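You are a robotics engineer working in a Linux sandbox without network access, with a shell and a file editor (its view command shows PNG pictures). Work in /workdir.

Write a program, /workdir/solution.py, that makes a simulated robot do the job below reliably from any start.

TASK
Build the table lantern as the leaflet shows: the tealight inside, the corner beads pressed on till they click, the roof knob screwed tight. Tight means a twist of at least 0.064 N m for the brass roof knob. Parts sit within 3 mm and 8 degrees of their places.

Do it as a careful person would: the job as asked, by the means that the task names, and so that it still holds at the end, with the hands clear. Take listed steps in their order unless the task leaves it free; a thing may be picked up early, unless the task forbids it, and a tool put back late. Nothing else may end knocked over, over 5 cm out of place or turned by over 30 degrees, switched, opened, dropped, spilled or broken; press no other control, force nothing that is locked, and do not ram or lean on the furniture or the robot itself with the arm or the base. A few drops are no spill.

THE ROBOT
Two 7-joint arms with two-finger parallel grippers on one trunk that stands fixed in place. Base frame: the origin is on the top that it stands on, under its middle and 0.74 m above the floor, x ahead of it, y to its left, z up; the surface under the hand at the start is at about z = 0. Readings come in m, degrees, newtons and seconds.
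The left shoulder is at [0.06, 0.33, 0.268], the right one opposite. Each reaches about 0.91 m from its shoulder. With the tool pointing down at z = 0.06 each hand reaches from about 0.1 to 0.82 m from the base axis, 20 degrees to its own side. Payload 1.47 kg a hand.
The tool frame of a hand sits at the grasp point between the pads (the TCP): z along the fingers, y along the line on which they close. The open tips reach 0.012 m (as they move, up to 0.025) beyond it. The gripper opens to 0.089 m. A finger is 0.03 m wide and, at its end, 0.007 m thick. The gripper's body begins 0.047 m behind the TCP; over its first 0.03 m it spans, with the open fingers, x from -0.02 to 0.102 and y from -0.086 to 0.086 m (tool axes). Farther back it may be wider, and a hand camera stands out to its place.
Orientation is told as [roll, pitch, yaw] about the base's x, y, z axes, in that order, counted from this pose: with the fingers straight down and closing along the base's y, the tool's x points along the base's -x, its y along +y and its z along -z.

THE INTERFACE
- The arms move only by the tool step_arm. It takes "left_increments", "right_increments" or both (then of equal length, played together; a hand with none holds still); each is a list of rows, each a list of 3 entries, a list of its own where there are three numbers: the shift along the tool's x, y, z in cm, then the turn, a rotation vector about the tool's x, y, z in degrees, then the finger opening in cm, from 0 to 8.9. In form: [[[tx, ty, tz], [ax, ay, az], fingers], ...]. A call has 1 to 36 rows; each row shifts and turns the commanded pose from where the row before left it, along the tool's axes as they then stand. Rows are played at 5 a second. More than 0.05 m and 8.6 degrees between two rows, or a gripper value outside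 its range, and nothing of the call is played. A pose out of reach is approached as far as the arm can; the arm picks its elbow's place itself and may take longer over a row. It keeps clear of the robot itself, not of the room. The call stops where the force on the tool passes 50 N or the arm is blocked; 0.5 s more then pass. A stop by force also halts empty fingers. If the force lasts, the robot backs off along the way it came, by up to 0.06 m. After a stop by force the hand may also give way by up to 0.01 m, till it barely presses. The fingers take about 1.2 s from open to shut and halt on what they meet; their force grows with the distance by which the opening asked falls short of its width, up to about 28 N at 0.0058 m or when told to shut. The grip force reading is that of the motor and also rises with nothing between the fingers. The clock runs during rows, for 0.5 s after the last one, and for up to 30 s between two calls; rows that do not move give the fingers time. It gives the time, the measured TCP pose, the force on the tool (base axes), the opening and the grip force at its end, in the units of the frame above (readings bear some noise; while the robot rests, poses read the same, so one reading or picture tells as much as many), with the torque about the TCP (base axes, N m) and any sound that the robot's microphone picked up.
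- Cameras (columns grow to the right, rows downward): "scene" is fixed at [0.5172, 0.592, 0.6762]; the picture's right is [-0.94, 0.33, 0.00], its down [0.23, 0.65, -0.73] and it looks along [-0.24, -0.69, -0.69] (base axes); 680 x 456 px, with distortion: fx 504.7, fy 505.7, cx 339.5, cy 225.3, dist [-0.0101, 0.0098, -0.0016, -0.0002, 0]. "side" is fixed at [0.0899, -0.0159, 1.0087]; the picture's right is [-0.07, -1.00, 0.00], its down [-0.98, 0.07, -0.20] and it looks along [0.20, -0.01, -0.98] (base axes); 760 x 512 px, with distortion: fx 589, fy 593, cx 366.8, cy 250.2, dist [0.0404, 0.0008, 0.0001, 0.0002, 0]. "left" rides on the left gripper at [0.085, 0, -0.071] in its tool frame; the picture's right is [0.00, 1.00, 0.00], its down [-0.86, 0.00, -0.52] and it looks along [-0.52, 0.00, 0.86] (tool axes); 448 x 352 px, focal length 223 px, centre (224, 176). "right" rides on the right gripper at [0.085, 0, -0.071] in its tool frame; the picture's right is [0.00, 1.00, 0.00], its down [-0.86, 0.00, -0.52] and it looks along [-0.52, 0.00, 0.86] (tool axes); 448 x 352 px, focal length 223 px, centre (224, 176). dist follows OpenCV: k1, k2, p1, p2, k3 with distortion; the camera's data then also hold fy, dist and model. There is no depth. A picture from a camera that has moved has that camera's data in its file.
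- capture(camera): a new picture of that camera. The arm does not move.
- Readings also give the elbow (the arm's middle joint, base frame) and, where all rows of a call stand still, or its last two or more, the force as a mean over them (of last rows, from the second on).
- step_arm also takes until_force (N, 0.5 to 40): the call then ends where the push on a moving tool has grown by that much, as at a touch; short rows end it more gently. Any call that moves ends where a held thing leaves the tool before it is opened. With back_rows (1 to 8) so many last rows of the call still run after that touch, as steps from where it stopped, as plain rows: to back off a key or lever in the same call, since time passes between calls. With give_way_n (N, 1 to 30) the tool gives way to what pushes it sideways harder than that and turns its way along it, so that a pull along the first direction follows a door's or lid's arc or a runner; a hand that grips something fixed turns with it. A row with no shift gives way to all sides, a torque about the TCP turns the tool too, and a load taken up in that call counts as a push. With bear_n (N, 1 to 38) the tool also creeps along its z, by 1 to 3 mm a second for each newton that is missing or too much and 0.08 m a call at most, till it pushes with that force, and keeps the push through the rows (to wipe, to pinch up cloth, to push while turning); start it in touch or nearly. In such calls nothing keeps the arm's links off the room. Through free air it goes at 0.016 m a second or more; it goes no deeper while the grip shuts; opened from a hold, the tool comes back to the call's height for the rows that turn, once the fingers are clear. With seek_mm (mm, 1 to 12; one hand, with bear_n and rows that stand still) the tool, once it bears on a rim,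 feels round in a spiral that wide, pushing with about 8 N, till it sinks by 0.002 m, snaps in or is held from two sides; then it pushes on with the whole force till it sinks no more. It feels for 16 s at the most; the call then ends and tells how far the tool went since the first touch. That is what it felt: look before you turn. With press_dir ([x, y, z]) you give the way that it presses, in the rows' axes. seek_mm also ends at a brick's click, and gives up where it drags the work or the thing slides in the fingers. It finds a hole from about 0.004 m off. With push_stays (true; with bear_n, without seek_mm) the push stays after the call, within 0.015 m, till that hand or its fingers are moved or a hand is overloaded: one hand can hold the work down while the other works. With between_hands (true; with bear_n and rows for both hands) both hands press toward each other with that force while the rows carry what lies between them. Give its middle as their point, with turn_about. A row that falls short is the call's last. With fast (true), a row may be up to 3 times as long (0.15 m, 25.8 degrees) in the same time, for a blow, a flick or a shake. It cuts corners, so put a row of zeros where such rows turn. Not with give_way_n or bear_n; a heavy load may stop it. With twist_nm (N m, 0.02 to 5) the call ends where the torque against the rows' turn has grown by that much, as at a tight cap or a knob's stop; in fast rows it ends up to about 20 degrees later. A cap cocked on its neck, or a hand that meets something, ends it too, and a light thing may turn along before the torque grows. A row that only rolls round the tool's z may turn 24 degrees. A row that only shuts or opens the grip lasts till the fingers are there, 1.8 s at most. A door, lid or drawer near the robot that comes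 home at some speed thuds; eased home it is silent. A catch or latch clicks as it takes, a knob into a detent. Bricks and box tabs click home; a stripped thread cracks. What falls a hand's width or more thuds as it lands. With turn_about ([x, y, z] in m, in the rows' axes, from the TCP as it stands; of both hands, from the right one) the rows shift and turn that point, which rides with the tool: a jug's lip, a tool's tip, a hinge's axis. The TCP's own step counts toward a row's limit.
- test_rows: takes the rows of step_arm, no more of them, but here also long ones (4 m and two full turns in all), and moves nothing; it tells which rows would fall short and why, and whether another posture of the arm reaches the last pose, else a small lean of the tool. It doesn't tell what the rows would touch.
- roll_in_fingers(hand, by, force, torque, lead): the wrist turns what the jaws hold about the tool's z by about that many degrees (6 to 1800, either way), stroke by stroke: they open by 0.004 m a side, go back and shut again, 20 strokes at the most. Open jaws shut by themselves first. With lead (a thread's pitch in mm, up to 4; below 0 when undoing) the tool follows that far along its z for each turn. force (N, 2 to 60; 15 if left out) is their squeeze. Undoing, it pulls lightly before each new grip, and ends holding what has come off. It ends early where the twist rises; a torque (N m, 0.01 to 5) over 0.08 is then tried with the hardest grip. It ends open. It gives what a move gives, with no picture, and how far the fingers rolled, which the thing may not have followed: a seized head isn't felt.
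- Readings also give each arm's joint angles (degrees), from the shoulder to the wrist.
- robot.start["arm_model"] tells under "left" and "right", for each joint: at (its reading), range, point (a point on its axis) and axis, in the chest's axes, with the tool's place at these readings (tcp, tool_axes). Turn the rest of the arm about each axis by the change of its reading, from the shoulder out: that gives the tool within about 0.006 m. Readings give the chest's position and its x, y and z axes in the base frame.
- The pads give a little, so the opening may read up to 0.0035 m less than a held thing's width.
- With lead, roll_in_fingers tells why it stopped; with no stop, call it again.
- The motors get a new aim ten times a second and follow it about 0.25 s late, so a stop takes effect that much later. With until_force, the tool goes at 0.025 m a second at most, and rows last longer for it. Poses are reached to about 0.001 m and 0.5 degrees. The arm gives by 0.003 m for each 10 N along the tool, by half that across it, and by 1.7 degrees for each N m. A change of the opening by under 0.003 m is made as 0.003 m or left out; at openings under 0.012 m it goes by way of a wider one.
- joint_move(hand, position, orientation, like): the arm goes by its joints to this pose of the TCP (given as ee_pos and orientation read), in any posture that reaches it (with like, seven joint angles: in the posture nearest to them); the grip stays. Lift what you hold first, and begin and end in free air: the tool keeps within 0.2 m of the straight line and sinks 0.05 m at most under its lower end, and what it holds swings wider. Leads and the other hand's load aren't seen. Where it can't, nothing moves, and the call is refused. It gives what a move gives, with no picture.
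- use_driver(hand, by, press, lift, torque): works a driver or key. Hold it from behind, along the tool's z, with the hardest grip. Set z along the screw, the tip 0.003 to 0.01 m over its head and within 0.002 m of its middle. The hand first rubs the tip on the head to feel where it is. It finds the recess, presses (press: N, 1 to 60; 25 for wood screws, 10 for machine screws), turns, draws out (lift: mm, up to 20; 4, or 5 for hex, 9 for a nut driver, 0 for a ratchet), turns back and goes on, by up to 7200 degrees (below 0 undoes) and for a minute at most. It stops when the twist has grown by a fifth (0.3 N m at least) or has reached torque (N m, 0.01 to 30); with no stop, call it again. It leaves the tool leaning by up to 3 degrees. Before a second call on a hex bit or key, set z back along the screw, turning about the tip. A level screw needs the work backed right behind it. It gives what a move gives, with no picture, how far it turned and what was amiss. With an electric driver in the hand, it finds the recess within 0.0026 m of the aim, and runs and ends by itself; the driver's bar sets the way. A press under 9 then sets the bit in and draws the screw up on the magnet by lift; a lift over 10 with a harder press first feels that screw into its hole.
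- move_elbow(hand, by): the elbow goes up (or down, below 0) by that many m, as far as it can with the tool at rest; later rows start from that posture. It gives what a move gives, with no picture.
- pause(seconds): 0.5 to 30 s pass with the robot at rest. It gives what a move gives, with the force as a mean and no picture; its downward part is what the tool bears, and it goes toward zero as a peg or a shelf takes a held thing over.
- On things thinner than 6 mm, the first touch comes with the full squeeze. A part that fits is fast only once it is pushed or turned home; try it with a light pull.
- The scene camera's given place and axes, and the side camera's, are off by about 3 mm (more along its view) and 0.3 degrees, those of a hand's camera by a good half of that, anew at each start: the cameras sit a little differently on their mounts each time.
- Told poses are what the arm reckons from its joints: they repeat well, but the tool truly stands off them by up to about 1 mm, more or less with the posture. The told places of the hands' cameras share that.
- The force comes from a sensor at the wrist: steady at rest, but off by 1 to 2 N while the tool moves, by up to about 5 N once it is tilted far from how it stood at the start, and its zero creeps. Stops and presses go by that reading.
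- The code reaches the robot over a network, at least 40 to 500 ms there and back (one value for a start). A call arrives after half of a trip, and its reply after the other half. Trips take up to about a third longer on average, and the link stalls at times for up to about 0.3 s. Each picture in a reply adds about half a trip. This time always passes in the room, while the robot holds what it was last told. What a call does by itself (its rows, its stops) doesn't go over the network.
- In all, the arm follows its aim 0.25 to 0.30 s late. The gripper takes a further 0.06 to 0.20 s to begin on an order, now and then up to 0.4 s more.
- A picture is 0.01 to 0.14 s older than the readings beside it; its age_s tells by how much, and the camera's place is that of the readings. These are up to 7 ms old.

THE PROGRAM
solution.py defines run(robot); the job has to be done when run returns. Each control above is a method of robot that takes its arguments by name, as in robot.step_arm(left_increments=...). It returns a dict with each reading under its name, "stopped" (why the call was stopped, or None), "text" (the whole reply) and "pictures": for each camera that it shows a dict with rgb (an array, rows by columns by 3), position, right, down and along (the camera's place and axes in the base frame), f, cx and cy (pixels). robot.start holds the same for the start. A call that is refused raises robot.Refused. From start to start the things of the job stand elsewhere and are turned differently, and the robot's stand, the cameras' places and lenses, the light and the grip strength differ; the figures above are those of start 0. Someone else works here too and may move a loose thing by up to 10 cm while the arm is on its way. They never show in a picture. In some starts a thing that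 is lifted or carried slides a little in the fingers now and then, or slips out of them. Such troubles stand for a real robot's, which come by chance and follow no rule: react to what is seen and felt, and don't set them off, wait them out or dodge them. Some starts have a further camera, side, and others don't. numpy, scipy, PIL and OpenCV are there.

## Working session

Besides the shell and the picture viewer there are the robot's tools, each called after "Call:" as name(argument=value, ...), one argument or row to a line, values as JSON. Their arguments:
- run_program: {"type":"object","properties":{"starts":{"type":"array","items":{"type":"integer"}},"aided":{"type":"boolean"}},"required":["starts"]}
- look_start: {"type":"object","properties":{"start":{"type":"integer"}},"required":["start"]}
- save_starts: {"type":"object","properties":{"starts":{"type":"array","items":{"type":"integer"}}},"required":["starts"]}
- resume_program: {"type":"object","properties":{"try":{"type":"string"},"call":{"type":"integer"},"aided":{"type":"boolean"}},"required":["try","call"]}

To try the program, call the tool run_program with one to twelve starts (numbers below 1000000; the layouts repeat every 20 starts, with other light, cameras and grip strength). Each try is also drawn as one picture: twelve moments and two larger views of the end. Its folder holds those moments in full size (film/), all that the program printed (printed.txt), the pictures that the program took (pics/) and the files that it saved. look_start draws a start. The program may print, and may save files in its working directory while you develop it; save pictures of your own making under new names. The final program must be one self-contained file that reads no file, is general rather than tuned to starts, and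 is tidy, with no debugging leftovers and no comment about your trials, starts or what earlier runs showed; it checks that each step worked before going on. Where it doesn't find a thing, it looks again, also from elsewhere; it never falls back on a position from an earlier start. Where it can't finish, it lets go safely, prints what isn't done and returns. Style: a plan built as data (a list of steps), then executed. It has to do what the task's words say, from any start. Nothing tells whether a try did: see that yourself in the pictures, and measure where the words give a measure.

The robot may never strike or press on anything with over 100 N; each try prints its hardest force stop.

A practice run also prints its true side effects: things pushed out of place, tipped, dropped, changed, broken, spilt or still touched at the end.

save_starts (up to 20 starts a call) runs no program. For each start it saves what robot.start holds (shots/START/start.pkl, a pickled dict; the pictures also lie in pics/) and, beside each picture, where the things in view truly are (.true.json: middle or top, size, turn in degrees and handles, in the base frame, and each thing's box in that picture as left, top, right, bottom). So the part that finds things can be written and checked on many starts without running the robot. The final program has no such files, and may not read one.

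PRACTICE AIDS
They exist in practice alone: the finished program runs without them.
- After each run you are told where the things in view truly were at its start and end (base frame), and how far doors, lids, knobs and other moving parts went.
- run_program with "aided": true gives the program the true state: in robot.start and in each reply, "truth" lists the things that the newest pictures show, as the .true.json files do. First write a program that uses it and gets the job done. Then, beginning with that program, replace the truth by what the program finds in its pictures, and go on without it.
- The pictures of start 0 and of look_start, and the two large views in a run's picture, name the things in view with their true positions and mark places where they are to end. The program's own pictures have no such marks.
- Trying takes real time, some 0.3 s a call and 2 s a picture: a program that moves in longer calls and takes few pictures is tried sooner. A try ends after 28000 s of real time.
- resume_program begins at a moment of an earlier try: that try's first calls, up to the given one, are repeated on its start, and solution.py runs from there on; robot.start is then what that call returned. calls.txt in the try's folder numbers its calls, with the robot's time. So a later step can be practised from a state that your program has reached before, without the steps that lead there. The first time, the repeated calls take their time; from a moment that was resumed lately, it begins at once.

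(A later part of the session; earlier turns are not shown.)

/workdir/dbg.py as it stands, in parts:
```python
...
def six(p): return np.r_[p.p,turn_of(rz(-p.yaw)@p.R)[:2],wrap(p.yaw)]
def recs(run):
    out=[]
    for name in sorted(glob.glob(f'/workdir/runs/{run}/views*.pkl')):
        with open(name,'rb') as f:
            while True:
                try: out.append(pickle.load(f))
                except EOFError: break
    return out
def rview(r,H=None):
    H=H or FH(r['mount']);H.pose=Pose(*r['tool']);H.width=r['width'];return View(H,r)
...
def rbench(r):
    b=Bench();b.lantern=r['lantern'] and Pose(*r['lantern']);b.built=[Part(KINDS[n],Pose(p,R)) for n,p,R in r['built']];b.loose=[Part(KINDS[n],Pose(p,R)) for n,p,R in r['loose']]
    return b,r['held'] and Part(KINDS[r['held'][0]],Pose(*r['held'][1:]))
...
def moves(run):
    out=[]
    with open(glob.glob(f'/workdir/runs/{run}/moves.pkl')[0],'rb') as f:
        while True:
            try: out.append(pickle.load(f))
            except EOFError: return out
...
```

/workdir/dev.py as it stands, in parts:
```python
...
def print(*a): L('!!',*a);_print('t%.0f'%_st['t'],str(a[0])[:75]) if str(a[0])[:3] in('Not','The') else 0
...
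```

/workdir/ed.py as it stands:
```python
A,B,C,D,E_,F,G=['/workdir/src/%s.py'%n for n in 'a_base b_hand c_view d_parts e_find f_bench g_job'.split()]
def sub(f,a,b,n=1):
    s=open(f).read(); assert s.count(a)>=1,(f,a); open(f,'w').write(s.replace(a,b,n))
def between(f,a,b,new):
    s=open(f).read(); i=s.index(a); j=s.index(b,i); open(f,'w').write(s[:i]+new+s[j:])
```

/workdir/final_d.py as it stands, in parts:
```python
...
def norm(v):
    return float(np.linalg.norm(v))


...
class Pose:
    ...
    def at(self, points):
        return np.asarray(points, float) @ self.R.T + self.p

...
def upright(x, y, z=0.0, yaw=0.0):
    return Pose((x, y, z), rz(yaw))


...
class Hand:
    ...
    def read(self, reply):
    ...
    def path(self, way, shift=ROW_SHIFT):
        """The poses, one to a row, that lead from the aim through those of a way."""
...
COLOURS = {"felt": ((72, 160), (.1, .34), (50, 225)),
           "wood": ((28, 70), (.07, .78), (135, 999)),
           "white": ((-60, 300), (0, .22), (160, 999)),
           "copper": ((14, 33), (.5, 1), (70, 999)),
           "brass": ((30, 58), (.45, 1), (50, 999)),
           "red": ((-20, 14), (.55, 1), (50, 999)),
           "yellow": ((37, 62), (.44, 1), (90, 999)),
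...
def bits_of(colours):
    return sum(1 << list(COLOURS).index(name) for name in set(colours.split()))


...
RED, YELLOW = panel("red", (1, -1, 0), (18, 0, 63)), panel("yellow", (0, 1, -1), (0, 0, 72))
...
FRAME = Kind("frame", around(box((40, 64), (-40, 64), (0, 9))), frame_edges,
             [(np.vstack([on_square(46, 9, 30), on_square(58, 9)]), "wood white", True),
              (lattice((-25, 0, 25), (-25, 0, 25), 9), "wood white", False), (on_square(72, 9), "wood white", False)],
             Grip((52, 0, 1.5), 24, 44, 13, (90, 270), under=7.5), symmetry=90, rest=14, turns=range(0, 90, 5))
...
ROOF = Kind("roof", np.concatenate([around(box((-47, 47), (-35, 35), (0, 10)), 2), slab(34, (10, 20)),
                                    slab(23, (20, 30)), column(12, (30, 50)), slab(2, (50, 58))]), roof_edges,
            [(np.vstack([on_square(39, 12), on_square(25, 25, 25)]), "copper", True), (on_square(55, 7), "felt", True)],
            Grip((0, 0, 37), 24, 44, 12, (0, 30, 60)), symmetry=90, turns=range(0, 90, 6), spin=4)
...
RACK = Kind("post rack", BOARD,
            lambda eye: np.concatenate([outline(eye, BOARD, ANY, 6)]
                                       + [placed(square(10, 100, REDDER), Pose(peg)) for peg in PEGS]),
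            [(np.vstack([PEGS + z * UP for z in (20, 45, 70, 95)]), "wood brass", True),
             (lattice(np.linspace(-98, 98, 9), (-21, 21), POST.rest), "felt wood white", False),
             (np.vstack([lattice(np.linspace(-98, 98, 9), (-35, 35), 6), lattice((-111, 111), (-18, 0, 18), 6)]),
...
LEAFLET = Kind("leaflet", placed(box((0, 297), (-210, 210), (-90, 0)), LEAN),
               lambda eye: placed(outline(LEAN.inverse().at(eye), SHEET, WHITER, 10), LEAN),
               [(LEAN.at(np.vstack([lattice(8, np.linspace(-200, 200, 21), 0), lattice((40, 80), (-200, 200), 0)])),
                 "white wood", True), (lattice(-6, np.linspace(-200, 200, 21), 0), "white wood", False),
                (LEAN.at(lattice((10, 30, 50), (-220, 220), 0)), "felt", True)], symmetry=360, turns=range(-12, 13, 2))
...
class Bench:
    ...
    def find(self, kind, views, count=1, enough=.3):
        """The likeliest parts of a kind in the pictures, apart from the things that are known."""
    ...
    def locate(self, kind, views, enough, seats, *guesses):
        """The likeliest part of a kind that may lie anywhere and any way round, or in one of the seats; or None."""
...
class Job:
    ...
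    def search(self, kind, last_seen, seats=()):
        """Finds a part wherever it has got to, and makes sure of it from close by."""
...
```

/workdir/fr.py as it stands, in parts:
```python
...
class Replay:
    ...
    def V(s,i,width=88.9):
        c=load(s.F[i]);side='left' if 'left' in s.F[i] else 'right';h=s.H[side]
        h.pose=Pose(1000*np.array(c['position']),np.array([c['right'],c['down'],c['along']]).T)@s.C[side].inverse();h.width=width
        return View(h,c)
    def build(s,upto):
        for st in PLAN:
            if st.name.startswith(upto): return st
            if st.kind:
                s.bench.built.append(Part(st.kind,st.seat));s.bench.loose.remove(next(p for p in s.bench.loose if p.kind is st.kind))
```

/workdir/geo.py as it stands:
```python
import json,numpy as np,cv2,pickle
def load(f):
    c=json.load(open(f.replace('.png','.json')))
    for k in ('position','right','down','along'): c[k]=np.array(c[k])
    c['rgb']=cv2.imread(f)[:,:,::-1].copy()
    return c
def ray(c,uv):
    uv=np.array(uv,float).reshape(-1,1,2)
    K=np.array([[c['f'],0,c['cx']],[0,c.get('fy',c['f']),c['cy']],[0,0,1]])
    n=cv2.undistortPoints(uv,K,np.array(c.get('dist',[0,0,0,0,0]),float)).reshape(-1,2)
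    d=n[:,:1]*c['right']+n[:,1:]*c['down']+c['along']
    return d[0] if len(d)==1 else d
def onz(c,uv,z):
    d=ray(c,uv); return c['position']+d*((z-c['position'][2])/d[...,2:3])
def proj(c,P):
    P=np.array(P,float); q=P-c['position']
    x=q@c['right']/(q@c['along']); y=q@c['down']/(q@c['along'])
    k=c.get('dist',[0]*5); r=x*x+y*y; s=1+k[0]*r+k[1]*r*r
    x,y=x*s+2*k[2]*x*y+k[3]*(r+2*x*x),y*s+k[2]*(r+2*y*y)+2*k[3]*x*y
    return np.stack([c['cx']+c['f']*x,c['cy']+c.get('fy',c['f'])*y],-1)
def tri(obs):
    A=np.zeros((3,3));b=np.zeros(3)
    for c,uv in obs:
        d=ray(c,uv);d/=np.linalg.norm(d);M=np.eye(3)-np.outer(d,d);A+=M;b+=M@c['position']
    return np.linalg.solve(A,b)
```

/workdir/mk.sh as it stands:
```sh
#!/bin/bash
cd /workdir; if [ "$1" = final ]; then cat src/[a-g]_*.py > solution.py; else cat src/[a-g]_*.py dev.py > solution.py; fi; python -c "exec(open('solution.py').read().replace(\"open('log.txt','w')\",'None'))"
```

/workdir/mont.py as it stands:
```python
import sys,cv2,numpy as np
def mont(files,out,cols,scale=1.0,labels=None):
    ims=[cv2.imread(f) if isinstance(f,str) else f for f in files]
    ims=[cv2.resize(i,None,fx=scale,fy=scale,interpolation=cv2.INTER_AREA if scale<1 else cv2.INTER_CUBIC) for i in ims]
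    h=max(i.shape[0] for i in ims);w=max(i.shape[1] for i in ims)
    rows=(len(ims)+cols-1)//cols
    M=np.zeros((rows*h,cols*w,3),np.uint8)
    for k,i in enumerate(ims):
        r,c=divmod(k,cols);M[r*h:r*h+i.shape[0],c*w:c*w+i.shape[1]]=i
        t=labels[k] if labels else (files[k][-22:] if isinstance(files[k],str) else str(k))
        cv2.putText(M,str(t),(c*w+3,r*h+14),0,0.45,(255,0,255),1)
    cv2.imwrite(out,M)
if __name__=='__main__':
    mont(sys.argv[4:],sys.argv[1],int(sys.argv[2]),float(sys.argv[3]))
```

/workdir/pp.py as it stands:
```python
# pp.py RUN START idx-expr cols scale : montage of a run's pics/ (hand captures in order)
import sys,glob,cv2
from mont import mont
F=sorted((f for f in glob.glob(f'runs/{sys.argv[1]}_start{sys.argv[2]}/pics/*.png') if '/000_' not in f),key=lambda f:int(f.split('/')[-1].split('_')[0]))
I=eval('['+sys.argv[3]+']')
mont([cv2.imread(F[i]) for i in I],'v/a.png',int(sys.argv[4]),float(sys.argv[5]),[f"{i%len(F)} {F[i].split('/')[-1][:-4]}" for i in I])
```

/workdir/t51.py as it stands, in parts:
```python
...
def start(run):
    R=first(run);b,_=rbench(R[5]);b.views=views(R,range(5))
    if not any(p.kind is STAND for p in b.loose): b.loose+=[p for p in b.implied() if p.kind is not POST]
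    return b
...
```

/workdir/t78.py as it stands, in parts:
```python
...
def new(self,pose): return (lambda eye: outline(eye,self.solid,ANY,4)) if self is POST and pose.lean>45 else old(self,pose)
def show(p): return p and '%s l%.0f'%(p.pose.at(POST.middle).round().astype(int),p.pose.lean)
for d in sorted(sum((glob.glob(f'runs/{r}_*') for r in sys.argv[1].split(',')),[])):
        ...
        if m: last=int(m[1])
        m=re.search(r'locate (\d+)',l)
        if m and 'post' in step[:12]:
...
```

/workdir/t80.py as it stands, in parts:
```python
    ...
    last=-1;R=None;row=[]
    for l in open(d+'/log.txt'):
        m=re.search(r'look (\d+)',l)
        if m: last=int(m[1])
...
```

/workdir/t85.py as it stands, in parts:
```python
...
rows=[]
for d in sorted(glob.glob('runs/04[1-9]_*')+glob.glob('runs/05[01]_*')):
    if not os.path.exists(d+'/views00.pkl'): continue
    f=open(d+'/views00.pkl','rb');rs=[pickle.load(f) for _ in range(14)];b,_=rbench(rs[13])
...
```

```bash
cd /workdir && cat > t86.py <<'E'
from fr import *
import os,re,sys
OLD,NEW=((-20, 14), (.55, 1), (50, 999)),((-20, 14), (.33, 1), (50, 999))
def show(p): return p and '%s l%.0f'%(p.pose.at(RED.middle).round().astype(int),p.pose.lean)
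if sys.argv[1]=='a':
    R=Replay('056',217);b=R.bench;R.build('red');b.loose=[p for p in b.loose if p.kind is not RED];b.lantern=upright(345,87,0,6)
    for I in ((89,90),range(91,96),range(96,101),range(101,105),range(105,110)):
        out=[]
        for c in (OLD,NEW):
            COLOURS['red']=c;out.append(show(b.locate(RED,[R.V(i) for i in I],.35,[])))
        print(list(I),out,flush=True)
    for d in sorted(glob.glob('runs/03[4-9]_*')+glob.glob('runs/04*')+glob.glob('runs/05*')):
        try: lines=open(d+'/log.txt').read().split('\n')
        except OSError: continue
        last=-1;step='';R=None
        for l in lines:
            if '==' in l: step=l.split('== ')[1]
            m=re.search(r'look (\d+)',l)
            if m: last=int(m[1])
            m=re.search(r'locate (\d+)',l)
            if m and step.startswith('red'):
                R=R or recs(d[5:]);n=int(m[1])
                if last>=len(R): continue
                rs=R[last-n+1:last+1];b,_=rbench(rs[-1]);out=[];close=rs[-1]['tool'][0][2]<290
                for c in (OLD,NEW):
                    COLOURS['red']=c;out.append(show(b.locate(RED,[rview(r) for r in rs],.5 if close else .35,())))
                print(d[5:],l.split()[0],n,'C' if close else 'H',out,flush=True)
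else:
    rows=[]
    for d in sorted(glob.glob('runs/04[1-9]_*')+glob.glob('runs/05[01]_*')):
        if not os.path.exists(d+'/views00.pkl'): continue
        f=open(d+'/views00.pkl','rb');rs=[pickle.load(f) for _ in range(6)];b,_=rbench(rs[5]);b.loose=[p for p in b.loose if p.kind in(LEAFLET,RACK,FRAME,ROOF)]
        out=[]
        for c in (OLD,NEW):
            COLOURS['red']=c;vs=[rview(r) for r in rs[:5]];p=b.find(RED,vs)
            out.append((p and p[0].pose,sum((v.colours&bits_of('red')>0).sum() for v in vs)))
        same=bool(out[0][0]) and bool(out[1][0]) and norm(out[0][0].p-out[1][0].p)<4
        rows.append((out[0][1],out[1][1],same))
        if not same or out[1][1]>2*out[0][1]: print(d,[(o and six(o),n) for o,n in out],flush=True)
    print(len(rows),np.mean(rows,0))
E
(timeout 560 python3 t86.py a > a.txt 2>&1 &) ; timeout 560 python3 t86.py b; sleep 5; cat a.txt
```

```text
runs/041_start83 [(array([ 474.83, -294.29,    4.  ,    0.  ,    0.  ,   90.17]), np.int64(2173)), (array([ 476.53, -298.52,    4.  ,    0.  ,    0.  ,   88.86]), np.int64(2560))]
runs/041_start88 [(array([ 495.09, -354.52,    4.  ,    0.  ,    0.  ,   89.66]), np.int64(3493)), (array([ 498.85, -357.38,    4.  ,    0.  ,    0.  ,   89.44]), np.int64(4075))]
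runs/043_start109 [(array([ 449.01, -233.96,    4.  ,    0.  ,    0.  ,   89.01]), np.int64(2591)), (array([ 453.07, -227.53,    4.  ,    0.  ,    0.  ,   87.66]), np.int64(2954))]
runs/043_start114 [(array([ 496.45, -159.87,    4.  ,    0.  ,    0.  ,   88.7 ]), np.int64(3729)), (array([ 497.12, -155.26,    4.  ,    0.  ,    0.  ,   92.51]), np.int64(4131))]
runs/044_start109 [(array([ 452.78, -228.29,    4.  ,    0.  ,    0.  ,   87.77]), np.int64(2583)), (array([ 451.96, -233.61,    4.  ,    0.  ,    0.  ,   89.37]), np.int64(2936))]
runs/046_start138 [(array([ 466.49, -174.04,    4.  ,    0.  ,    0.  ,   95.6 ]), np.int64(3329)), (array([ 465.2 , -177.9 ,    4.  ,    0.  ,    0.  ,   95.76]), np.int64(3669))]
runs/049_start143 [(array([ 476.51, -296.68,    4.  ,    0.  ,    0.  ,   91.42]), np.int64(2152)), (array([ 479.07, -291.47,    4.  ,    0.  ,    0.  ,   91.27]), np.int64(2508))]
runs/049_start154 [(array([ 495.62, -152.52,    4.  ,    0.  ,    0.  ,   91.82]), np.int64(3917)), (array([ 494.87, -157.16,    4.  ,    0.  ,    0.  ,   88.39]), np.int64(4324))]
runs/049_start156 [(array([ 473.14, -500.43,    4.  ,    0.  ,    0.  ,   89.86]), np.int64(3231)), (array([ 476.78, -507.95,    4.  ,    0.  ,    0.  ,   88.98]), np.int64(3802))]
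runs/050_start163 [(array([ 478.91, -295.09,    4.  ,    0.  ,    0.  ,   90.33]), np.int64(2394)), (array([ 474.41, -299.1 ,    4.  ,    0.  ,    0.  ,   89.75]), np.int64(2798))]
runs/050_start165 [(array([ 473.43, -184.05,    4.  ,    0.  ,    0.  ,   95.27]), np.int64(3576)), (array([ 474.26, -175.65,    4.  ,    0.  ,    0.  ,   95.21]), np.int64(3849))]
runs/050_start171 [(array([ 495.91, -153.85,    4.  ,    0.  ,    0.  ,   91.97]), np.int64(4192)), (array([ 491.74, -154.7 ,    4.  ,    0.  ,    0.  ,   89.99]), np.int64(4646))]
runs/051_start173 [(array([ 452.31, -204.75,    4.  ,    0.  ,    0.  ,   89.76]), np.int64(2954)), (array([ 447.13, -211.29,    4.  ,    0.  ,    0.  ,   90.43]), np.int64(3482))]
99 [3590.14 4048.57    0.87]
[89, 90] [None, '[298 -40   4] l91']
[91, 92, 93, 94, 95] ['[390 405  53] l5', '[299 -41   2] l91']
[96, 97, 98, 99, 100] [None, '[299 -40   4] l89']
[101, 102, 103, 104] [None, '[299 -40   2] l90']
Traceback (most recent call last):
  File "/workdir/t86.py", line 10, in <module>
    COLOURS['red']=c;out.append(show(b.locate(RED,[R.V(i) for i in I],.35,[])))
                                                   ~~~^^^
  File "/workdir/fr.py", line 16, in V
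    c=load(s.F[i]);side='left' if 'left' in s.F[i] else 'right';h=s.H[side]
           ~~~^^^
IndexError: list index out of range
```

```bash
cd /workdir && sed -i 's/,range(105,110)):/)[:0]:/; s/for I in ((89,90)/for I in ((89,90)/' t86.py && cat > t87.py <<'E'
from fr import *
import os,re,sys
OLD,NEW=((-20, 14), (.55, 1), (50, 999)),((-20, 14), (.33, 1), (50, 999))
rows=[]
for d in sorted(glob.glob('runs/04[1-9]_*')+glob.glob('runs/05[01]_*')):
    if not os.path.exists(d+'/views00.pkl'): continue
    rs=recs(d[5:]);b,_=rbench(rs[5]);b.loose=[p for p in b.loose if p.kind in(LEAFLET,RACK,FRAME,ROOF)]
    near=[r for r in rs if r['tag'].startswith('red')][1:2]
    true=[p for r in near for n,p,_ in r['loose'] if n=='red panel']
    if not true: continue
    out=[]
    for c in (OLD,NEW):
        COLOURS['red']=c;p=b.find(RED,[rview(r) for r in rs[:5]]);out.append(norm(p[0].pose.p-true[0]) if p else 99)
    rows.append(out)
    if max(out)>8: print(d,np.round(out,1))
print(len(rows),np.percentile(rows,(50,75,90,97,100),axis=0).T)
E
(timeout 560 python3 t86.py a > a.txt 2>&1 &) ; timeout 560 python3 t87.py; sleep 60; cat a.txt
```

```text
runs/048_start143 [10.7 10.7]
runs/049_start143 [3.9 9.5]
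runs/051_start176 [8.6 8.6]
98 [[ 3.37  4.43  6.33  7.59 10.65]
 [ 3.05  4.47  6.25  7.76 10.65]]
035_start0 733 2 H ['[226   6  14] l85', '[226   6  14] l86']
035_start0 773 4 C ['[226   5  14] l85', '[226   5  14] l85']
035_start6 735 2 H ['[ 502 -155   51] l4', '[ 500 -153   50] l9']
035_start6 765 4 C ['[ 501 -155   51] l6', '[ 501 -155   51] l6']
035_start6 804 2 H ['[ 540 -155   51] l79', '[ 537 -154   42] l62']
035_start6 839 4 C ['[ 538 -154   45] l58', '[ 538 -154   45] l58']
035_start7 1069 2 H ['[200 -71  17] l98', '[200 -71  15] l97']
035_start7 1111 4 C ['[200 -71  16] l98', '[200 -71  16] l98']
037_start1 1406 2 H ['[ 363 -150   20] l92', '[ 364 -150   21] l92']
037_start1 1453 4 C ['[ 364 -150   19] l92', '[ 364 -150   19] l92']
037_start2 1181 2 H ['[ 326 -250    3] l90', '[ 326 -250    3] l89']
037_start2 1224 4 C ['[ 327 -252    2] l91', '[ 327 -252    2] l91']
037_start4 1716 2 H ['[ 266 -469   20] l79', '[ 266 -469   21] l80']
037_start4 1756 4 C ['[ 265 -469   20] l76', '[ 265 -469   20] l76']
037_start5 1543 2 H ['[465 341  53] l0', '[ 481 -166   51] l6']
037_start5 1578 4 C [None, None]
037_start5 1616 5 H [None, None]
037_start5 1650 5 H ['[ 481 -165   50] l6', '[ 481 -165   50] l6']
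037_start5 1679 4 C ['[ 480 -166   52] l6', '[ 480 -166   52] l6']
037_start5 1729 2 H ['[308  74 142] l118', '[307  74 143] l33']
037_start5 1755 4 C ['[307  74 141] l33', '[307  74 141] l33']
037_start6 1039 2 H ['[187 -66  13] l85', '[187 -66  13] l84']
037_start6 1070 4 C ['[187 -66  12] l84', '[187 -66  12] l84']
039_start5 1269 2 H [None, None]
039_start5 1298 4 C [None, None]
050_start172 664 2 H ['[ 394 -185   50] l5', '[ 394 -185   50] l5']
050_start172 698 4 C ['[ 392 -185   60] l7', '[ 393 -184   55] l6']
```

```bash
cd /workdir && grep -v -E "^[0-9]+ [0-9.]+ s (step_arm|capture|test_rows)$" runs/056_start205/calls.txt | head -20; ls runs/056_start205/pics/*.png | wc -l; python3 pp.py 056 205 "*range(37,109)" 9 .45
```

```text
601 1039.7 s roll_in_fingers
602 1089.1 s roll_in_fingers
603 1146.5 s roll_in_fingers
110Traceback (most recent call last):
  File "/workdir/pp.py", line 6, in <module>
    mont([cv2.imread(F[i]) for i in I],'v/a.png',int(sys.argv[4]),float(sys.argv[5]),[f"{i%len(F)} {F[i].split('/')[-1][:-4]}" for i in I])
                     ~^^^
IndexError: list index out of range
```

View /workdir/v/a.png

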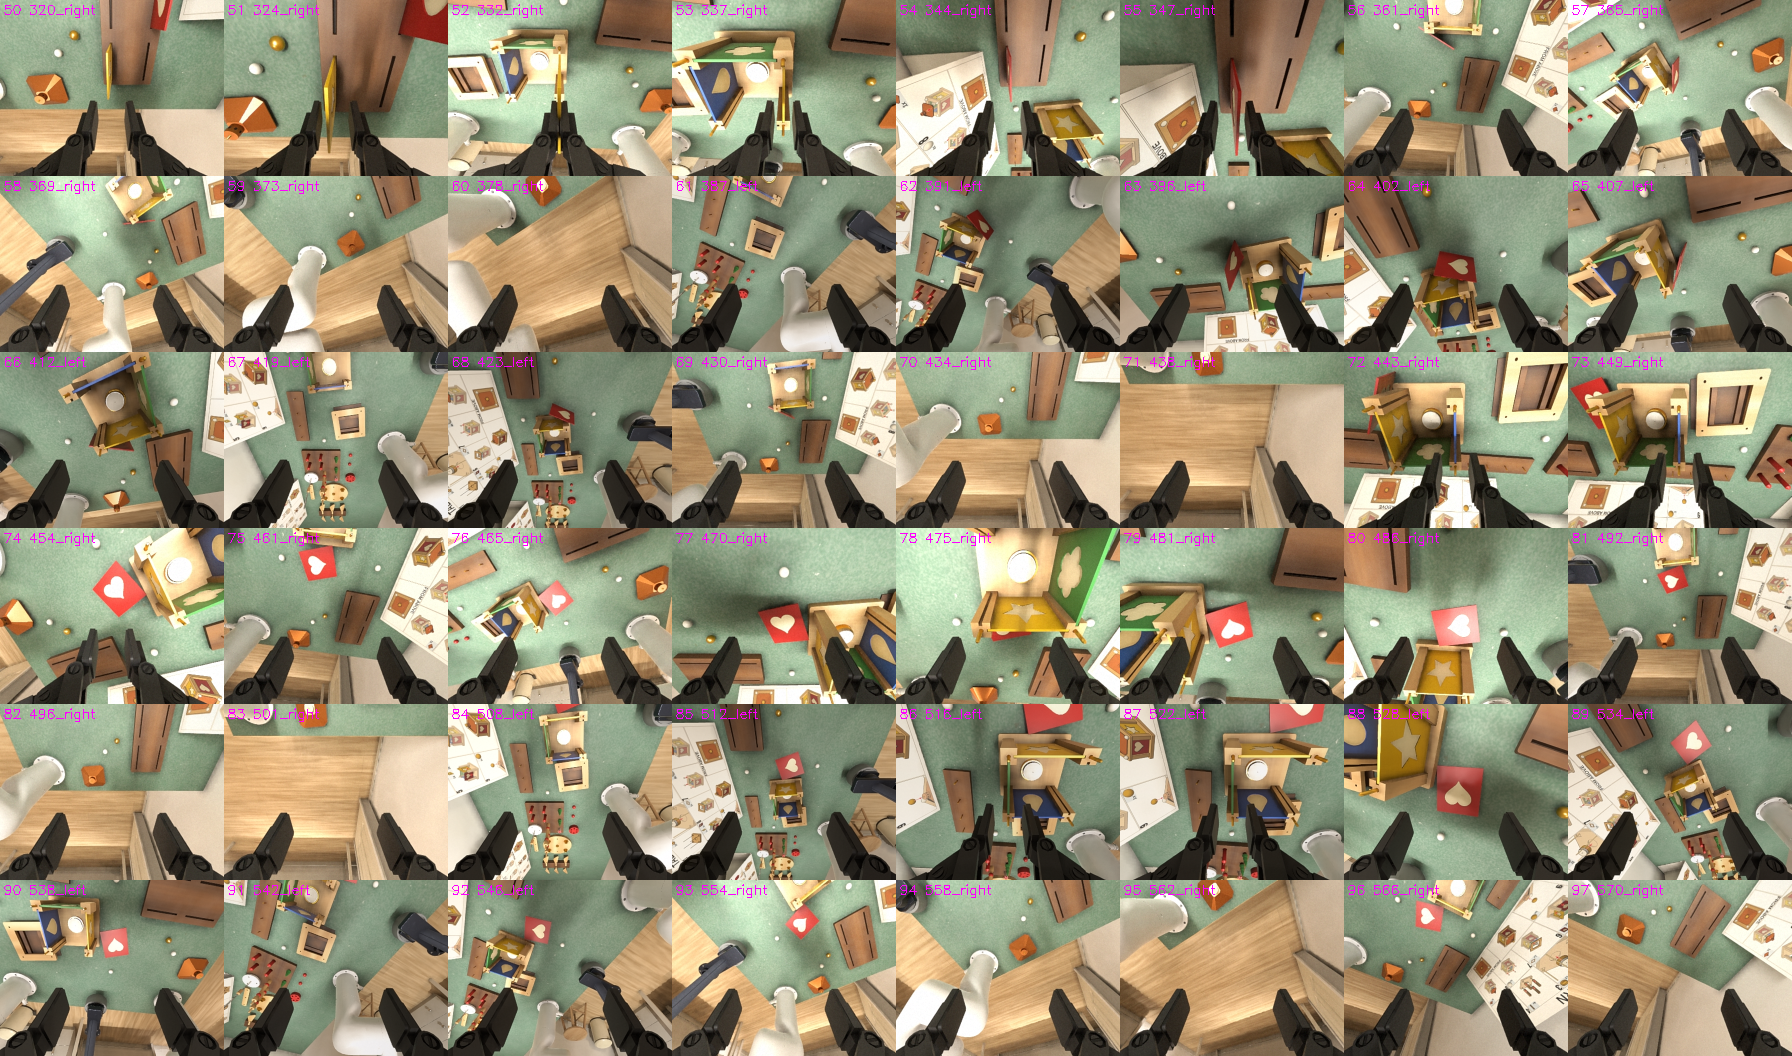

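```bash
cd /workdir && python3 - <<'E'
from ed import *
sub(C,'"red": ((-20, 14), (.55, 1), (50, 999))','"red": ((-20, 14), (.33, 1), (50, 999))')
E
python3 pp.py 056 205 "*range(37,100)" 9 .45; python3 - <<'E'
import glob,json
F=sorted((f for f in glob.glob('/workdir/runs/056_start205/pics/*.png') if '/000_' not in f),key=lambda f:int(f.split('/')[-1].split('_')[0]))
C=[l.split() for l in open('/workdir/runs/056_start205/calls.txt') if l[0].isdigit()]
k=0;s=''
for a,b in zip(C,C[1:]):
    if b[3]=='capture': s+=' [%d:#%s]\n'%(k,b[0]);k+=1
    elif b[3]=='step_arm': s+=' %.1f'%(float(b[1])-float(a[1]))
print(' | '.join(s.split('\n')[37:100]))
E
```

```text
 1.0 7.0 2.7 [37:#197] |  0.8 [38:#201] |  2.2 4.7 [39:#204] |  2.8 1.6 1.2 0.9 3.2 0.8 [40:#212] |  1.7 6.7 1.2 2.4 [41:#217] |  1.2 3.2 3.1 [42:#223] |  1.5 4.6 [43:#226] |  2.1 1.7 0.9 1.2 4.7 0.8 1.4 0.8 [44:#235] |  0.8 3.7 0.9 [45:#239] |  0.9 5.2 1.2 [46:#244] |  0.9 2.9 1.3 [47:#249] |  0.8 2.8 1.3 [48:#254] |  1.0 2.8 1.3 [49:#259] |  0.9 5.0 2.8 [50:#265] |  0.8 4.6 [51:#268] |  1.8 1.6 1.4 0.9 4.2 1.3 [52:#276] |  1.2 [53:#278] |  1.8 5.6 1.2 1.0 2.4 [54:#284] |  1.1 4.3 0.8 1.1 3.2 3.0 [55:#293] |  1.4 4.6 [56:#296] |  1.8 1.7 1.2 0.9 3.1 1.3 [57:#304] |  1.3 [58:#306] |  1.7 5.6 1.2 2.5 [59:#311] |  1.2 2.4 3.1 [60:#317] |  1.4 4.6 [61:#320] |  2.1 1.6 1.2 0.9 2.7 1.4 [62:#328] |  1.7 5.7 1.2 2.4 [63:#333] |  1.2 3.0 3.1 [64:#339] |  1.5 4.7 [65:#342] |  1.3 1.4 1.7 1.3 0.9 2.2 1.3 [66:#351] |  1.7 5.7 1.2 2.4 [67:#356] |  1.3 5.0 5.8 [68:#362] |  1.6 4.6 [69:#365] |  2.1 1.6 1.4 0.9 2.0 0.8 [70:#373] |  1.9 2.1 1.2 2.4 [71:#378] |  1.0 2.5 5.9 [72:#384] |  1.8 4.6 [73:#387] |  1.0 1.4 1.6 1.4 0.9 2.8 0.8 [74:#396] |  1.5 4.0 1.2 2.4 [75:#401] |  1.1 2.2 2.4 1.4 0.9 1.4 5.8 1.6 0.8 2.7 5.9 [76:#415] |  0.9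 4.6 1.0 1.2 9.7 0.9 3.6 6.0 [77:#426] |  1.0 4.6 [78:#429] |  1.6 1.6 1.4 1.0 2.8 0.8 [79:#437] |  1.4 4.3 1.6 2.4 [80:#442] |  1.8 2.2 2.4 1.4 0.8 1.0 3.5 5.8 [81:#453] |  1.0 4.6 [82:#456] |  1.6 1.6 1.2 1.0 2.4 0.8 [83:#464] |  1.5 3.1 1.6 0.8 [84:#469] |  1.5 3.1 1.6 0.8 [85:#474] |  1.5 4.6 1.2 2.4 [86:#479] |  1.2 1.2 3.5 2.2 2.4 2.4 1.5 0.8 1.1 4.4 5.8 [87:#493] |  0.9 4.6 [88:#496] |  1.2 9.8 0.9 5.0 0.8 [89:#502] |  0.8 3.8 0.8 [90:#506] |  0.8 5.1 7.4 [91:#511] |  1.4 2.9 5.6 [92:#516] |  1.3 2.8 5.6 [93:#521] |  1.3 2.8 5.6 [94:#526] |  3.5 4.4 0.8 0.8 6.0 1.7 5.9 [95:#536] |  1.0 4.6 [96:#539] |  1.5 1.6 2.1 0.9 1.7 1.6 [97:#547] |  1.5 4.2 1.4 2.4 [98:#552] |  1.1 2.2 2.4 2.4 1.4 0.9 1.0 4.6 4.5 [99:#564]
```

View /workdir/v/a.png

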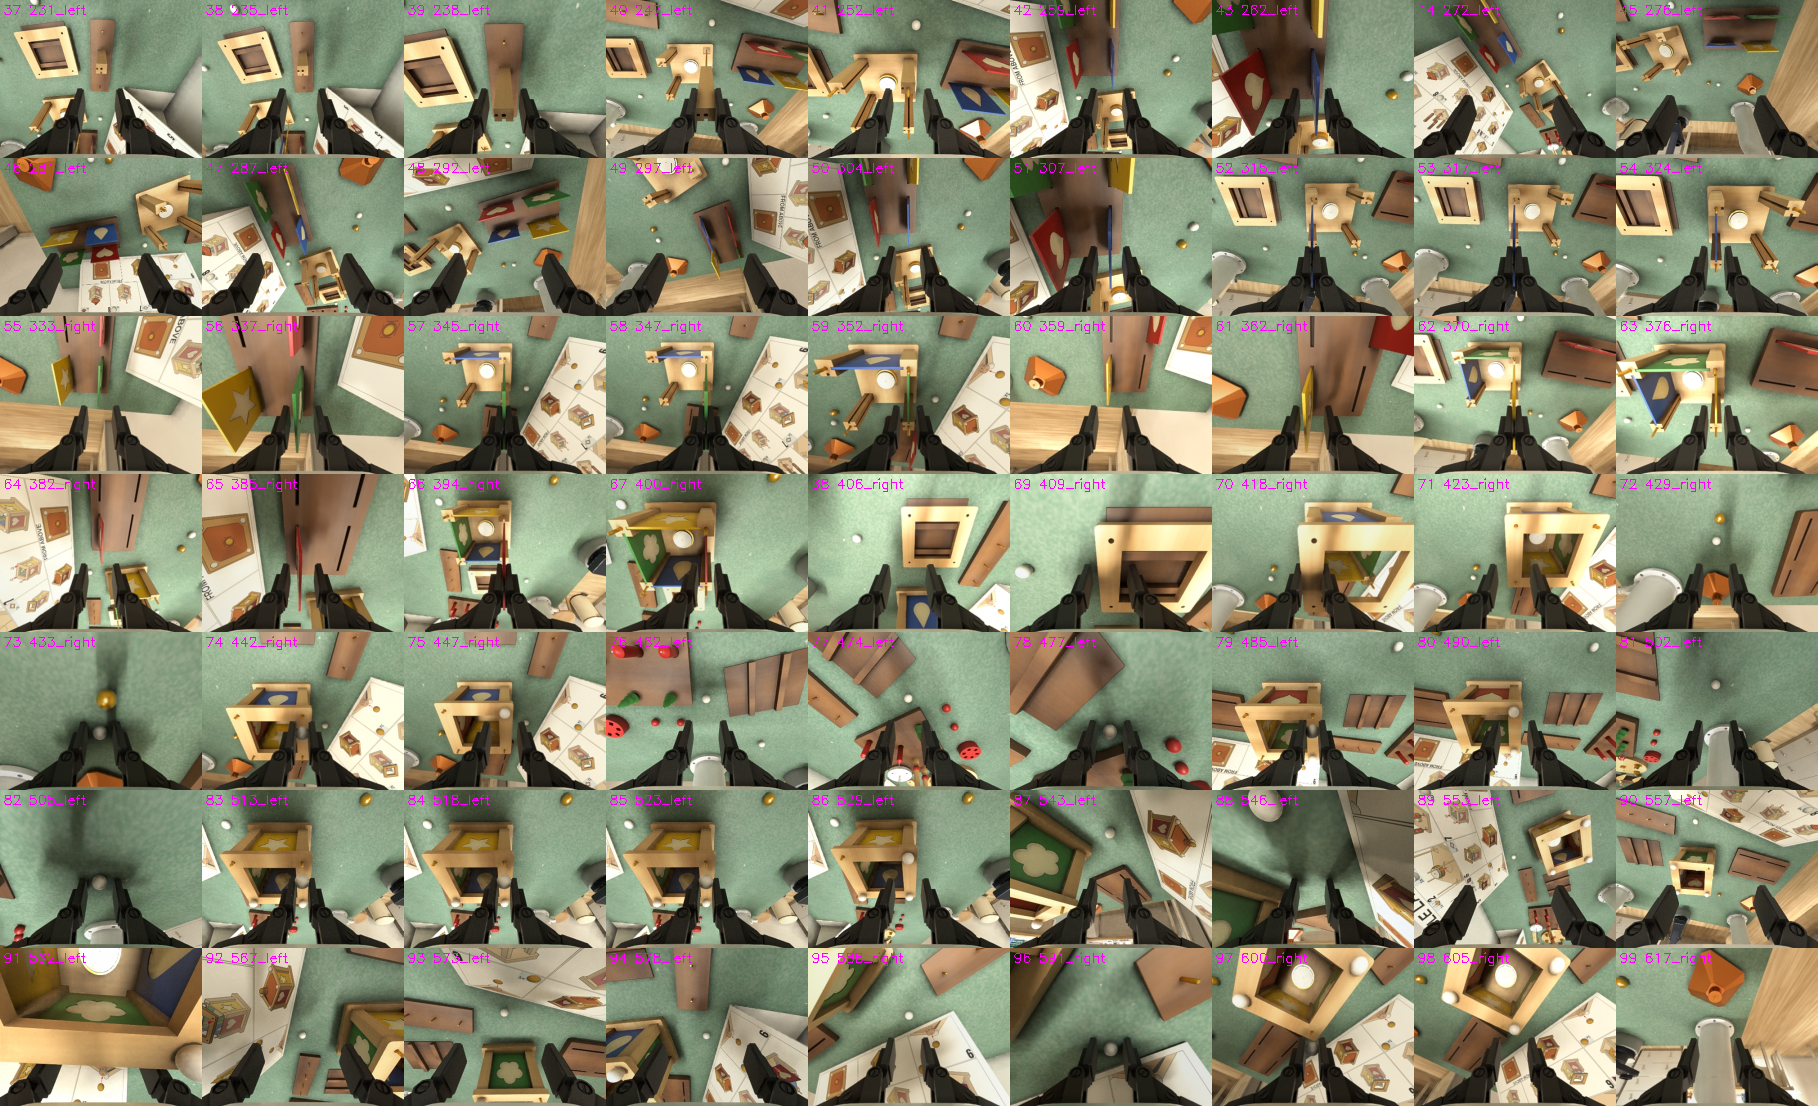

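```bash
cd /workdir && cat > t88.py <<'E'
from dbg import *
import os
rows=[]
for d in sorted(glob.glob('runs/03[5-9]_*')+glob.glob('runs/04*')+glob.glob('runs/05*')):
    if not os.path.exists(d+'/moves.pkl'): continue
    M=moves(d[5:])
    for z,a,b in zip(M,M[1:],M[2:]):
        if a['stopped'] and a['goal'] and b['goal'] and a['side']==b['side'] and np.allclose(a['goal'][0],b['goal'][0]) and 'shift' not in a['k'] and 'until_force' in a['k']:
            F0=np.array(z['F'])*(z['side']==a['side'])
            rows.append((norm(a['F']-F0),d[5:],round(a['t']),a['held'],a['k']['until_force'],'left %.1f'%norm(a['goal'][0]-a['pose'][0]),'dz %.0f'%(a['goal'][0][2]-a['a0'][0][2]),a['F'],'->',b['F'],'left %.1f'%norm(b['goal'][0]-b['pose'][0]),(b['stopped'] or 'ok')[27:70] or 'ok'))
rows.sort(key=lambda r:-r[0]);print(len(rows),sum(r[-1]=='ok' for r in rows))
for r in rows[:45]: print('%.1f'%r[0],*r[1:])
E
python3 t88.py
```

```text
104 9
2.3 042_start105 774 None 4.0 left 8.1 dz -100 [-1.5, -0.9, 2.1] -> [-0.5, -0.5, 0.2] left 8.2 ): the force on the tool changed by as much
2.3 043_start107 1140 knob 6.0 left 20.8 dz -205 [-0.9, -1.3, 0.7] -> [-0.6, -1.3, 0.4] left 20.8 d): the force on the tool changed by as muc
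2.2 039_start9 2421 knob 6.0 left 19.4 dz -203 [-0.2, 0.4, 0.2] -> [0.4, 0.8, 0.1] left 19.4 d): the force on the tool changed by as muc
2.1 043_start107 982 knob 6.0 left 26.4 dz -205 [-0.6, -1.5, 0.7] -> [-0.1, -0.8, 0.4] left 26.3 d): the force on the tool changed by as muc
2.1 043_start107 1117 knob 6.0 left 20.8 dz -205 [-0.5, -1.1, 0.5] -> [-0.6, -1.3, 0.2] left 20.8 d): the force on the tool changed by as muc
2.1 043_start107 1159 knob 6.0 left 20.8 dz -205 [-0.5, -1.6, 0.7] -> [-0.7, -1.4, 0.7] left 20.8 d): the force on the tool changed by as muc
2.1 039_start9 1357 None 4.0 left 5.3 dz -100 [-0.1, -0.1, 2.5] -> [-0.2, -0.9, 0.6] left 5.4 ): the force on the tool changed by as much
2.0 039_start9 1385 None 4.0 left 5.2 dz -100 [0.0, 0.0, 2.2] -> [0.0, -0.5, 0.8] left 5.2 ): the force on the tool changed by as much
2.0 039_start7 967 knob 6.0 left 0.8 dz -17 [0.2, -0.2, 0.5] -> [0.4, -0.3, 1.2] left 0.8 ok
2.0 043_start107 1078 knob 6.0 left 22.8 dz -205 [-0.8, -1.6, 0.3] -> [-0.6, -1.9, 0.2] left 22.6 d): the force on the tool changed by as muc
1.9 039_start9 2380 knob 6.0 left 19.2 dz -204 [-0.1, 0.4, 0.3] -> [0.0, 0.6, 0.0] left 19.2 d): the force on the tool changed by as muc
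1.9 039_start9 1495 None 4.0 left 5.8 dz -100 [-1.0, -0.7, 2.4] -> [-1.1, -0.7, 3.5] left 5.8 ): the force on the tool changed by as much
1.9 039_start9 2339 knob 6.0 left 19.4 dz -203 [-0.3, 0.4, 0.4] -> [0.6, 0.7, 0.1] left 19.4 d): the force on the tool changed by as muc
1.9 039_start9 2233 knob 6.0 left 22.9 dz -203 [-0.3, 0.4, 0.4] -> [0.3, 0.6, -1.6] left 22.4 d): the force on the tool changed by as muc
1.9 043_start107 1059 knob 6.0 left 23.2 dz -205 [-1.0, -1.4, 0.4] -> [-0.3, -1.2, -1.4] left 23.3 d): the force on the tool changed by as muc
1.8 048_start143 1938 None 4.0 left 24.1 dz -100 [0.1, 0.7, 1.8] -> [0.0, 0.7, 1.4] left 24.2 d): the force on the tool changed by as muc
1.8 039_start9 2319 knob 6.0 left 19.4 dz -203 [-0.3, 0.1, 0.3] -> [-0.4, 1.0, 0.6] left 19.4 d): the force on the tool changed by as muc
1.8 039_start9 2401 knob 6.0 left 19.4 dz -204 [-0.2, 0.3, 0.2] -> [0.0, 0.1, 0.5] left 19.3 d): the force on the tool changed by as muc
1.7 039_start9 1616 None 4.0 left 6.1 dz -100 [-0.3, 0.1, 1.8] -> [-0.3, 0.0, 1.4] left 6.1 ): the force on the tool changed by as much
1.7 049_start160 1152 None 6.0 left 10.6 dz -129 [-1.1, 0.6, 0.5] -> [-1.2, 0.5, 0.7] left 10.8 ): the force on the tool changed by as much
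1.6 039_start9 2273 knob 6.0 left 21.4 dz -203 [-0.1, 0.4, 0.0] -> [0.6, 0.9, 0.0] left 21.1 d): the force on the tool changed by as muc
1.5 043_start107 1040 knob 6.0 left 23.7 dz -205 [-0.8, -1.8, 0.1] -> [-0.4, -1.3, -1.2] left 23.7 d): the force on the tool changed by as muc
1.4 049_start160 1183 None 6.0 left 12.8 dz -130 [-1.9, -0.5, 0.2] -> [-2.3, -1.0, 1.5] left 13.9 d): the force on the tool changed by as muc
1.4 039_start9 2360 knob 6.0 left 19.2 dz -203 [-0.1, 0.3, 0.0] -> [0.4, 1.1, 0.2] left 19.2 d): the force on the tool changed by as muc
1.4 043_start107 963 knob 6.0 left 26.7 dz -166 [-0.5, -1.0, 0.4] -> [-0.2, -1.1, 0.4] left 26.6 d): the force on the tool changed by as muc
1.4 039_start9 1441 None 4.0 left 6.1 dz -100 [-0.1, -1.0, 1.9] -> [0.1, -0.4, 1.3] left 6.1 ): the force on the tool changed by as much
1.4 039_start5 449 green panel 6.0 left 0.6 dz -17 [0.9, 1.1, 0.6] -> [0.9, 1.2, 0.6] left 0.6 ok
1.4 039_start4 2676 None 4.0 left 13.5 dz -100 [0.7, -0.1, 3.0] -> [0.9, 0.4, 3.1] left 13.6 d): the force on the tool changed by as muc
1.3 039_start9 2173 knob 6.0 left 25.1 dz -166 [0.5, 0.9, -0.1] -> [0.0, 0.6, -0.5] left 24.7 d): the force on the tool changed by as muc
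1.3 040_start80 903 None 4.0 left 5.5 dz -100 [-0.3, -0.3, 1.5] -> [-0.1, 0.2, 1.6] left 5.5 d): the force on the tool changed by as muc
1.3 039_start4 1590 None 4.0 left 84.5 dz -100 [-0.4, 0.9, 2.1] -> [-0.3, 0.5, 2.4] left 84.3 d): the force on the tool changed by as muc
1.3 040_start80 848 None 4.0 left 5.8 dz -100 [0.5, -0.1, 1.6] -> [0.4, -0.5, 1.4] left 5.8 d): the force on the tool changed by as muc
1.3 039_start9 1412 None 4.0 left 5.4 dz -100 [0.1, -0.2, 1.7] -> [-0.1, 0.1, 1.2] left 5.4 ): the force on the tool changed by as much
1.3 035_start8 2510 None 4.0 left 4.3 dz -100 [0.0, 1.4, 1.2] -> [0.0, 1.0, 0.4] left 4.4 ): the force on the tool changed by as much
1.3 040_start80 930 None 4.0 left 5.7 dz -100 [-0.1, -0.5, 1.6] -> [0.2, -0.3, 1.8] left 5.6 d): the force on the tool changed by as muc
1.2 040_start80 1042 None 4.0 left 5.8 dz -100 [0.0, -0.8, 1.6] -> [-0.1, -0.6, 1.6] left 5.7 d): the force on the tool changed by as muc
1.2 043_start109 350 post 6.0 left 3.2 dz -33 [-0.1, 0.0, 0.1] -> [-0.3, -0.3, 0.3] left 3.2 d): the force on the tool changed by as muc
1.2 039_start9 1523 None 4.0 left 5.8 dz -100 [-0.4, -0.5, 1.5] -> [0.1, -0.4, 0.6] left 5.9 ): the force on the tool changed by as much
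1.2 039_start9 1734 None 4.0 left 6.1 dz -100 [-0.1, 0.5, 1.7] -> [0.0, 0.1, 1.6] left 6.1 ): the force on the tool changed by as much
1.2 039_start9 1702 None 4.0 left 5.6 dz -100 [-0.1, -0.2, 1.7] -> [-0.1, 0.1, 0.2] left 5.7 ): the force on the tool changed by as much
1.2 041_start77 912 green panel 6.0 left 11.1 dz -17 [0.4, 0.1, -0.6] -> [0.1, 0.7, -0.7] left 9.3 ): the force on the tool changed by as much
1.1 039_start9 1589 None 4.0 left 5.8 dz -100 [-0.2, -0.8, 1.3] -> [0.0, -0.8, 1.3] left 5.8 ): the force on the tool changed by as much
1.1 039_start4 2299 None 6.0 left 9.7 dz -123 [-0.2, 1.9, 2.1] -> [0.0, 1.7, 2.0] left 9.7 ): the force on the tool changed by as much
1.1 039_start4 2650 None 4.0 left 34.7 dz -100 [0.7, -0.6, 3.1] -> [0.6, -0.7, 2.3] left 34.7 d): the force on the tool changed by as muc
1.1 039_start9 1674 None 4.0 left 5.7 dz -100 [-0.4, -0.2, 1.3] -> [0.0, -0.2, 0.4] left 5.8 ): the force on the tool changed by as much
```

```bash
cd /workdir; sed -n 414,422p runs/056_start205/calls.txt; cat > solution.py <<'E'
from PIL import Image
def run(robot):
    print(robot.start["text"])
    for camera in ("left", "scene", "side", "right"):
        try:
            Image.fromarray(robot.capture(camera=camera)["pictures"][camera]["rgb"]).save(f"probe_{camera}.png")
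        except Exception as error:
            print(camera, error)
E
```

```text
414 665.0 s step_arm
415 665.1 s capture
416 666.0 s step_arm
417 670.6 s step_arm
418 671.6 s step_arm
419 672.8 s step_arm
420 682.5 s step_arm
421 683.0 s test_rows
422 683.0 s test_rows
```

Call:
resume_program(
  try="056_start205",
  call=417,
)

```text
start 205: the program ran to its end; ended at 671 s after 4 calls; force stops 1, the hardest at 50 N; side effects: pyramid rack is still touched; picture: runs/058_start205/film.png
truly, at the start (base frame, m): lantern base middle [0.359, 0.003, 0.066], turned -77.0 degrees; brass tealight dish middle [0.184, -0.058, 0.007], turned 141.0 degrees; tealight middle [0.481, 0.035, 0.009], turned -103.0 degrees; grooved post middle [0.463, 0.298, 0.062], turned 94.0 degrees; grooved post middle [0.467, 0.245, 0.062], turned -176.0 degrees; grooved post middle [0.471, 0.191, 0.062], turned 94.0 degrees; grooved post middle [0.475, 0.137, 0.062], turned -176.0 degrees; red window panel middle [0.474, -0.182, 0.052], turned -86.0 degrees; yellow window panel middle [0.403, -0.303, 0.052], turned -86.0 degrees; green window panel middle [0.483, -0.298, 0.052], turned -86.0 degrees; blue window panel middle [0.394, -0.188, 0.052], turned -86.0 degrees; square frame middle [0.33, 0.223, 0.019], turned -77.0 degrees; copper roof middle [0.221, -0.333, 0.029], turned -120.0 degrees; white corner bead middle [0.308, 0.34, 0.008], turned 159.0 degrees; white corner bead middle [0.496, -0.032, 0.008], turned -86.0 degrees; white corner bead middle [0.173, 0.186, 0.008], turned -52.0 degrees
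truly, at the end (base frame, m): lantern base middle [0.364, 0.003, 0.066], turned -76.0 degrees; grooved post middle [0.328, -0.058, 0.064], turned 14.0 degrees; grooved post middle [0.424, -0.034, 0.064], turned 105.0 degrees; grooved post middle [0.4, 0.063, 0.064], turned -166.0 degrees; grooved post middle [0.304, 0.039, 0.064], turned -76.0 degrees; red window panel middle [0.316, -0.01, 0.066], turned -76.0 degrees; yellow window panel middle [0.376, -0.046, 0.066], turned -166.0 degrees; green window panel middle [0.412, 0.015, 0.066], turned -76.0 degrees; blue window panel middle [0.352, 0.051, 0.066], turned 14.0 degrees; square frame middle [0.364, 0.003, 0.119], turned -76.0 degrees; copper roof middle [0.221, -0.333, 0.029], turned -120.0 degrees; white corner bead middle [0.308, 0.34, 0.008], turned 159.0 degrees; white corner bead middle [0.496, -0.032, 0.008], turned -86.0 degrees; white corner bead middle [0.173, 0.186, 0.008], turned -52.0 degrees; white corner bead middle [0.4, 0.063, 0.131], turned -52.0 degrees; brass roof knob middle [0.225, -0.146, 0.009], turned -53.0 degrees
t: 670.6
left_ee_pos: [0.308, 0.3391, 0.0351]
left_orientation: [0.1, 0.2, -179.9]
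left_force: [-0.6, -0.1, 3.7]
left_ft_torque: [0.06, 0.12, 0.03]
left_width: 0.0319
left_grip_force: 0.0
left_joint angles: [-10.0, -17.7, 10.3, 173.6, 7.9, 23.9, -7.2]
left_elbow: [0.022, 0.3139, 0.5629]
right_ee_pos: [0.1394, -0.6395, 0.3805]
right_orientation: [0.1, -0.3, -160.2]
right_force: [0.0, 1.5, -0.4]
right_ft_torque: [-0.21, 0.0, -0.03]
right_width: 0.0
right_grip_force: 23.2
right_joint angles: [-18.6, -40.9, -35.6, 118.1, -22.8, 96.5, -69.5]
right_elbow: [-0.1008, -0.308, 0.517]
left joints allow a turn about the tool's z of: [220.0, -180.0]
chest position: [0.0, -0.0001, 0.2681]
chest axes: [[1.0, 0.0, 0.0], [0.0, 1.0, 0.0], [0.0, 0.0, 1.0]]
stops so far: 1, the hardest at 50 N
stopped in row 3 (left hand): the force on the tool passed its limit at 50 N (the readings are from after the stop); the commanded pose is now the measured one
```

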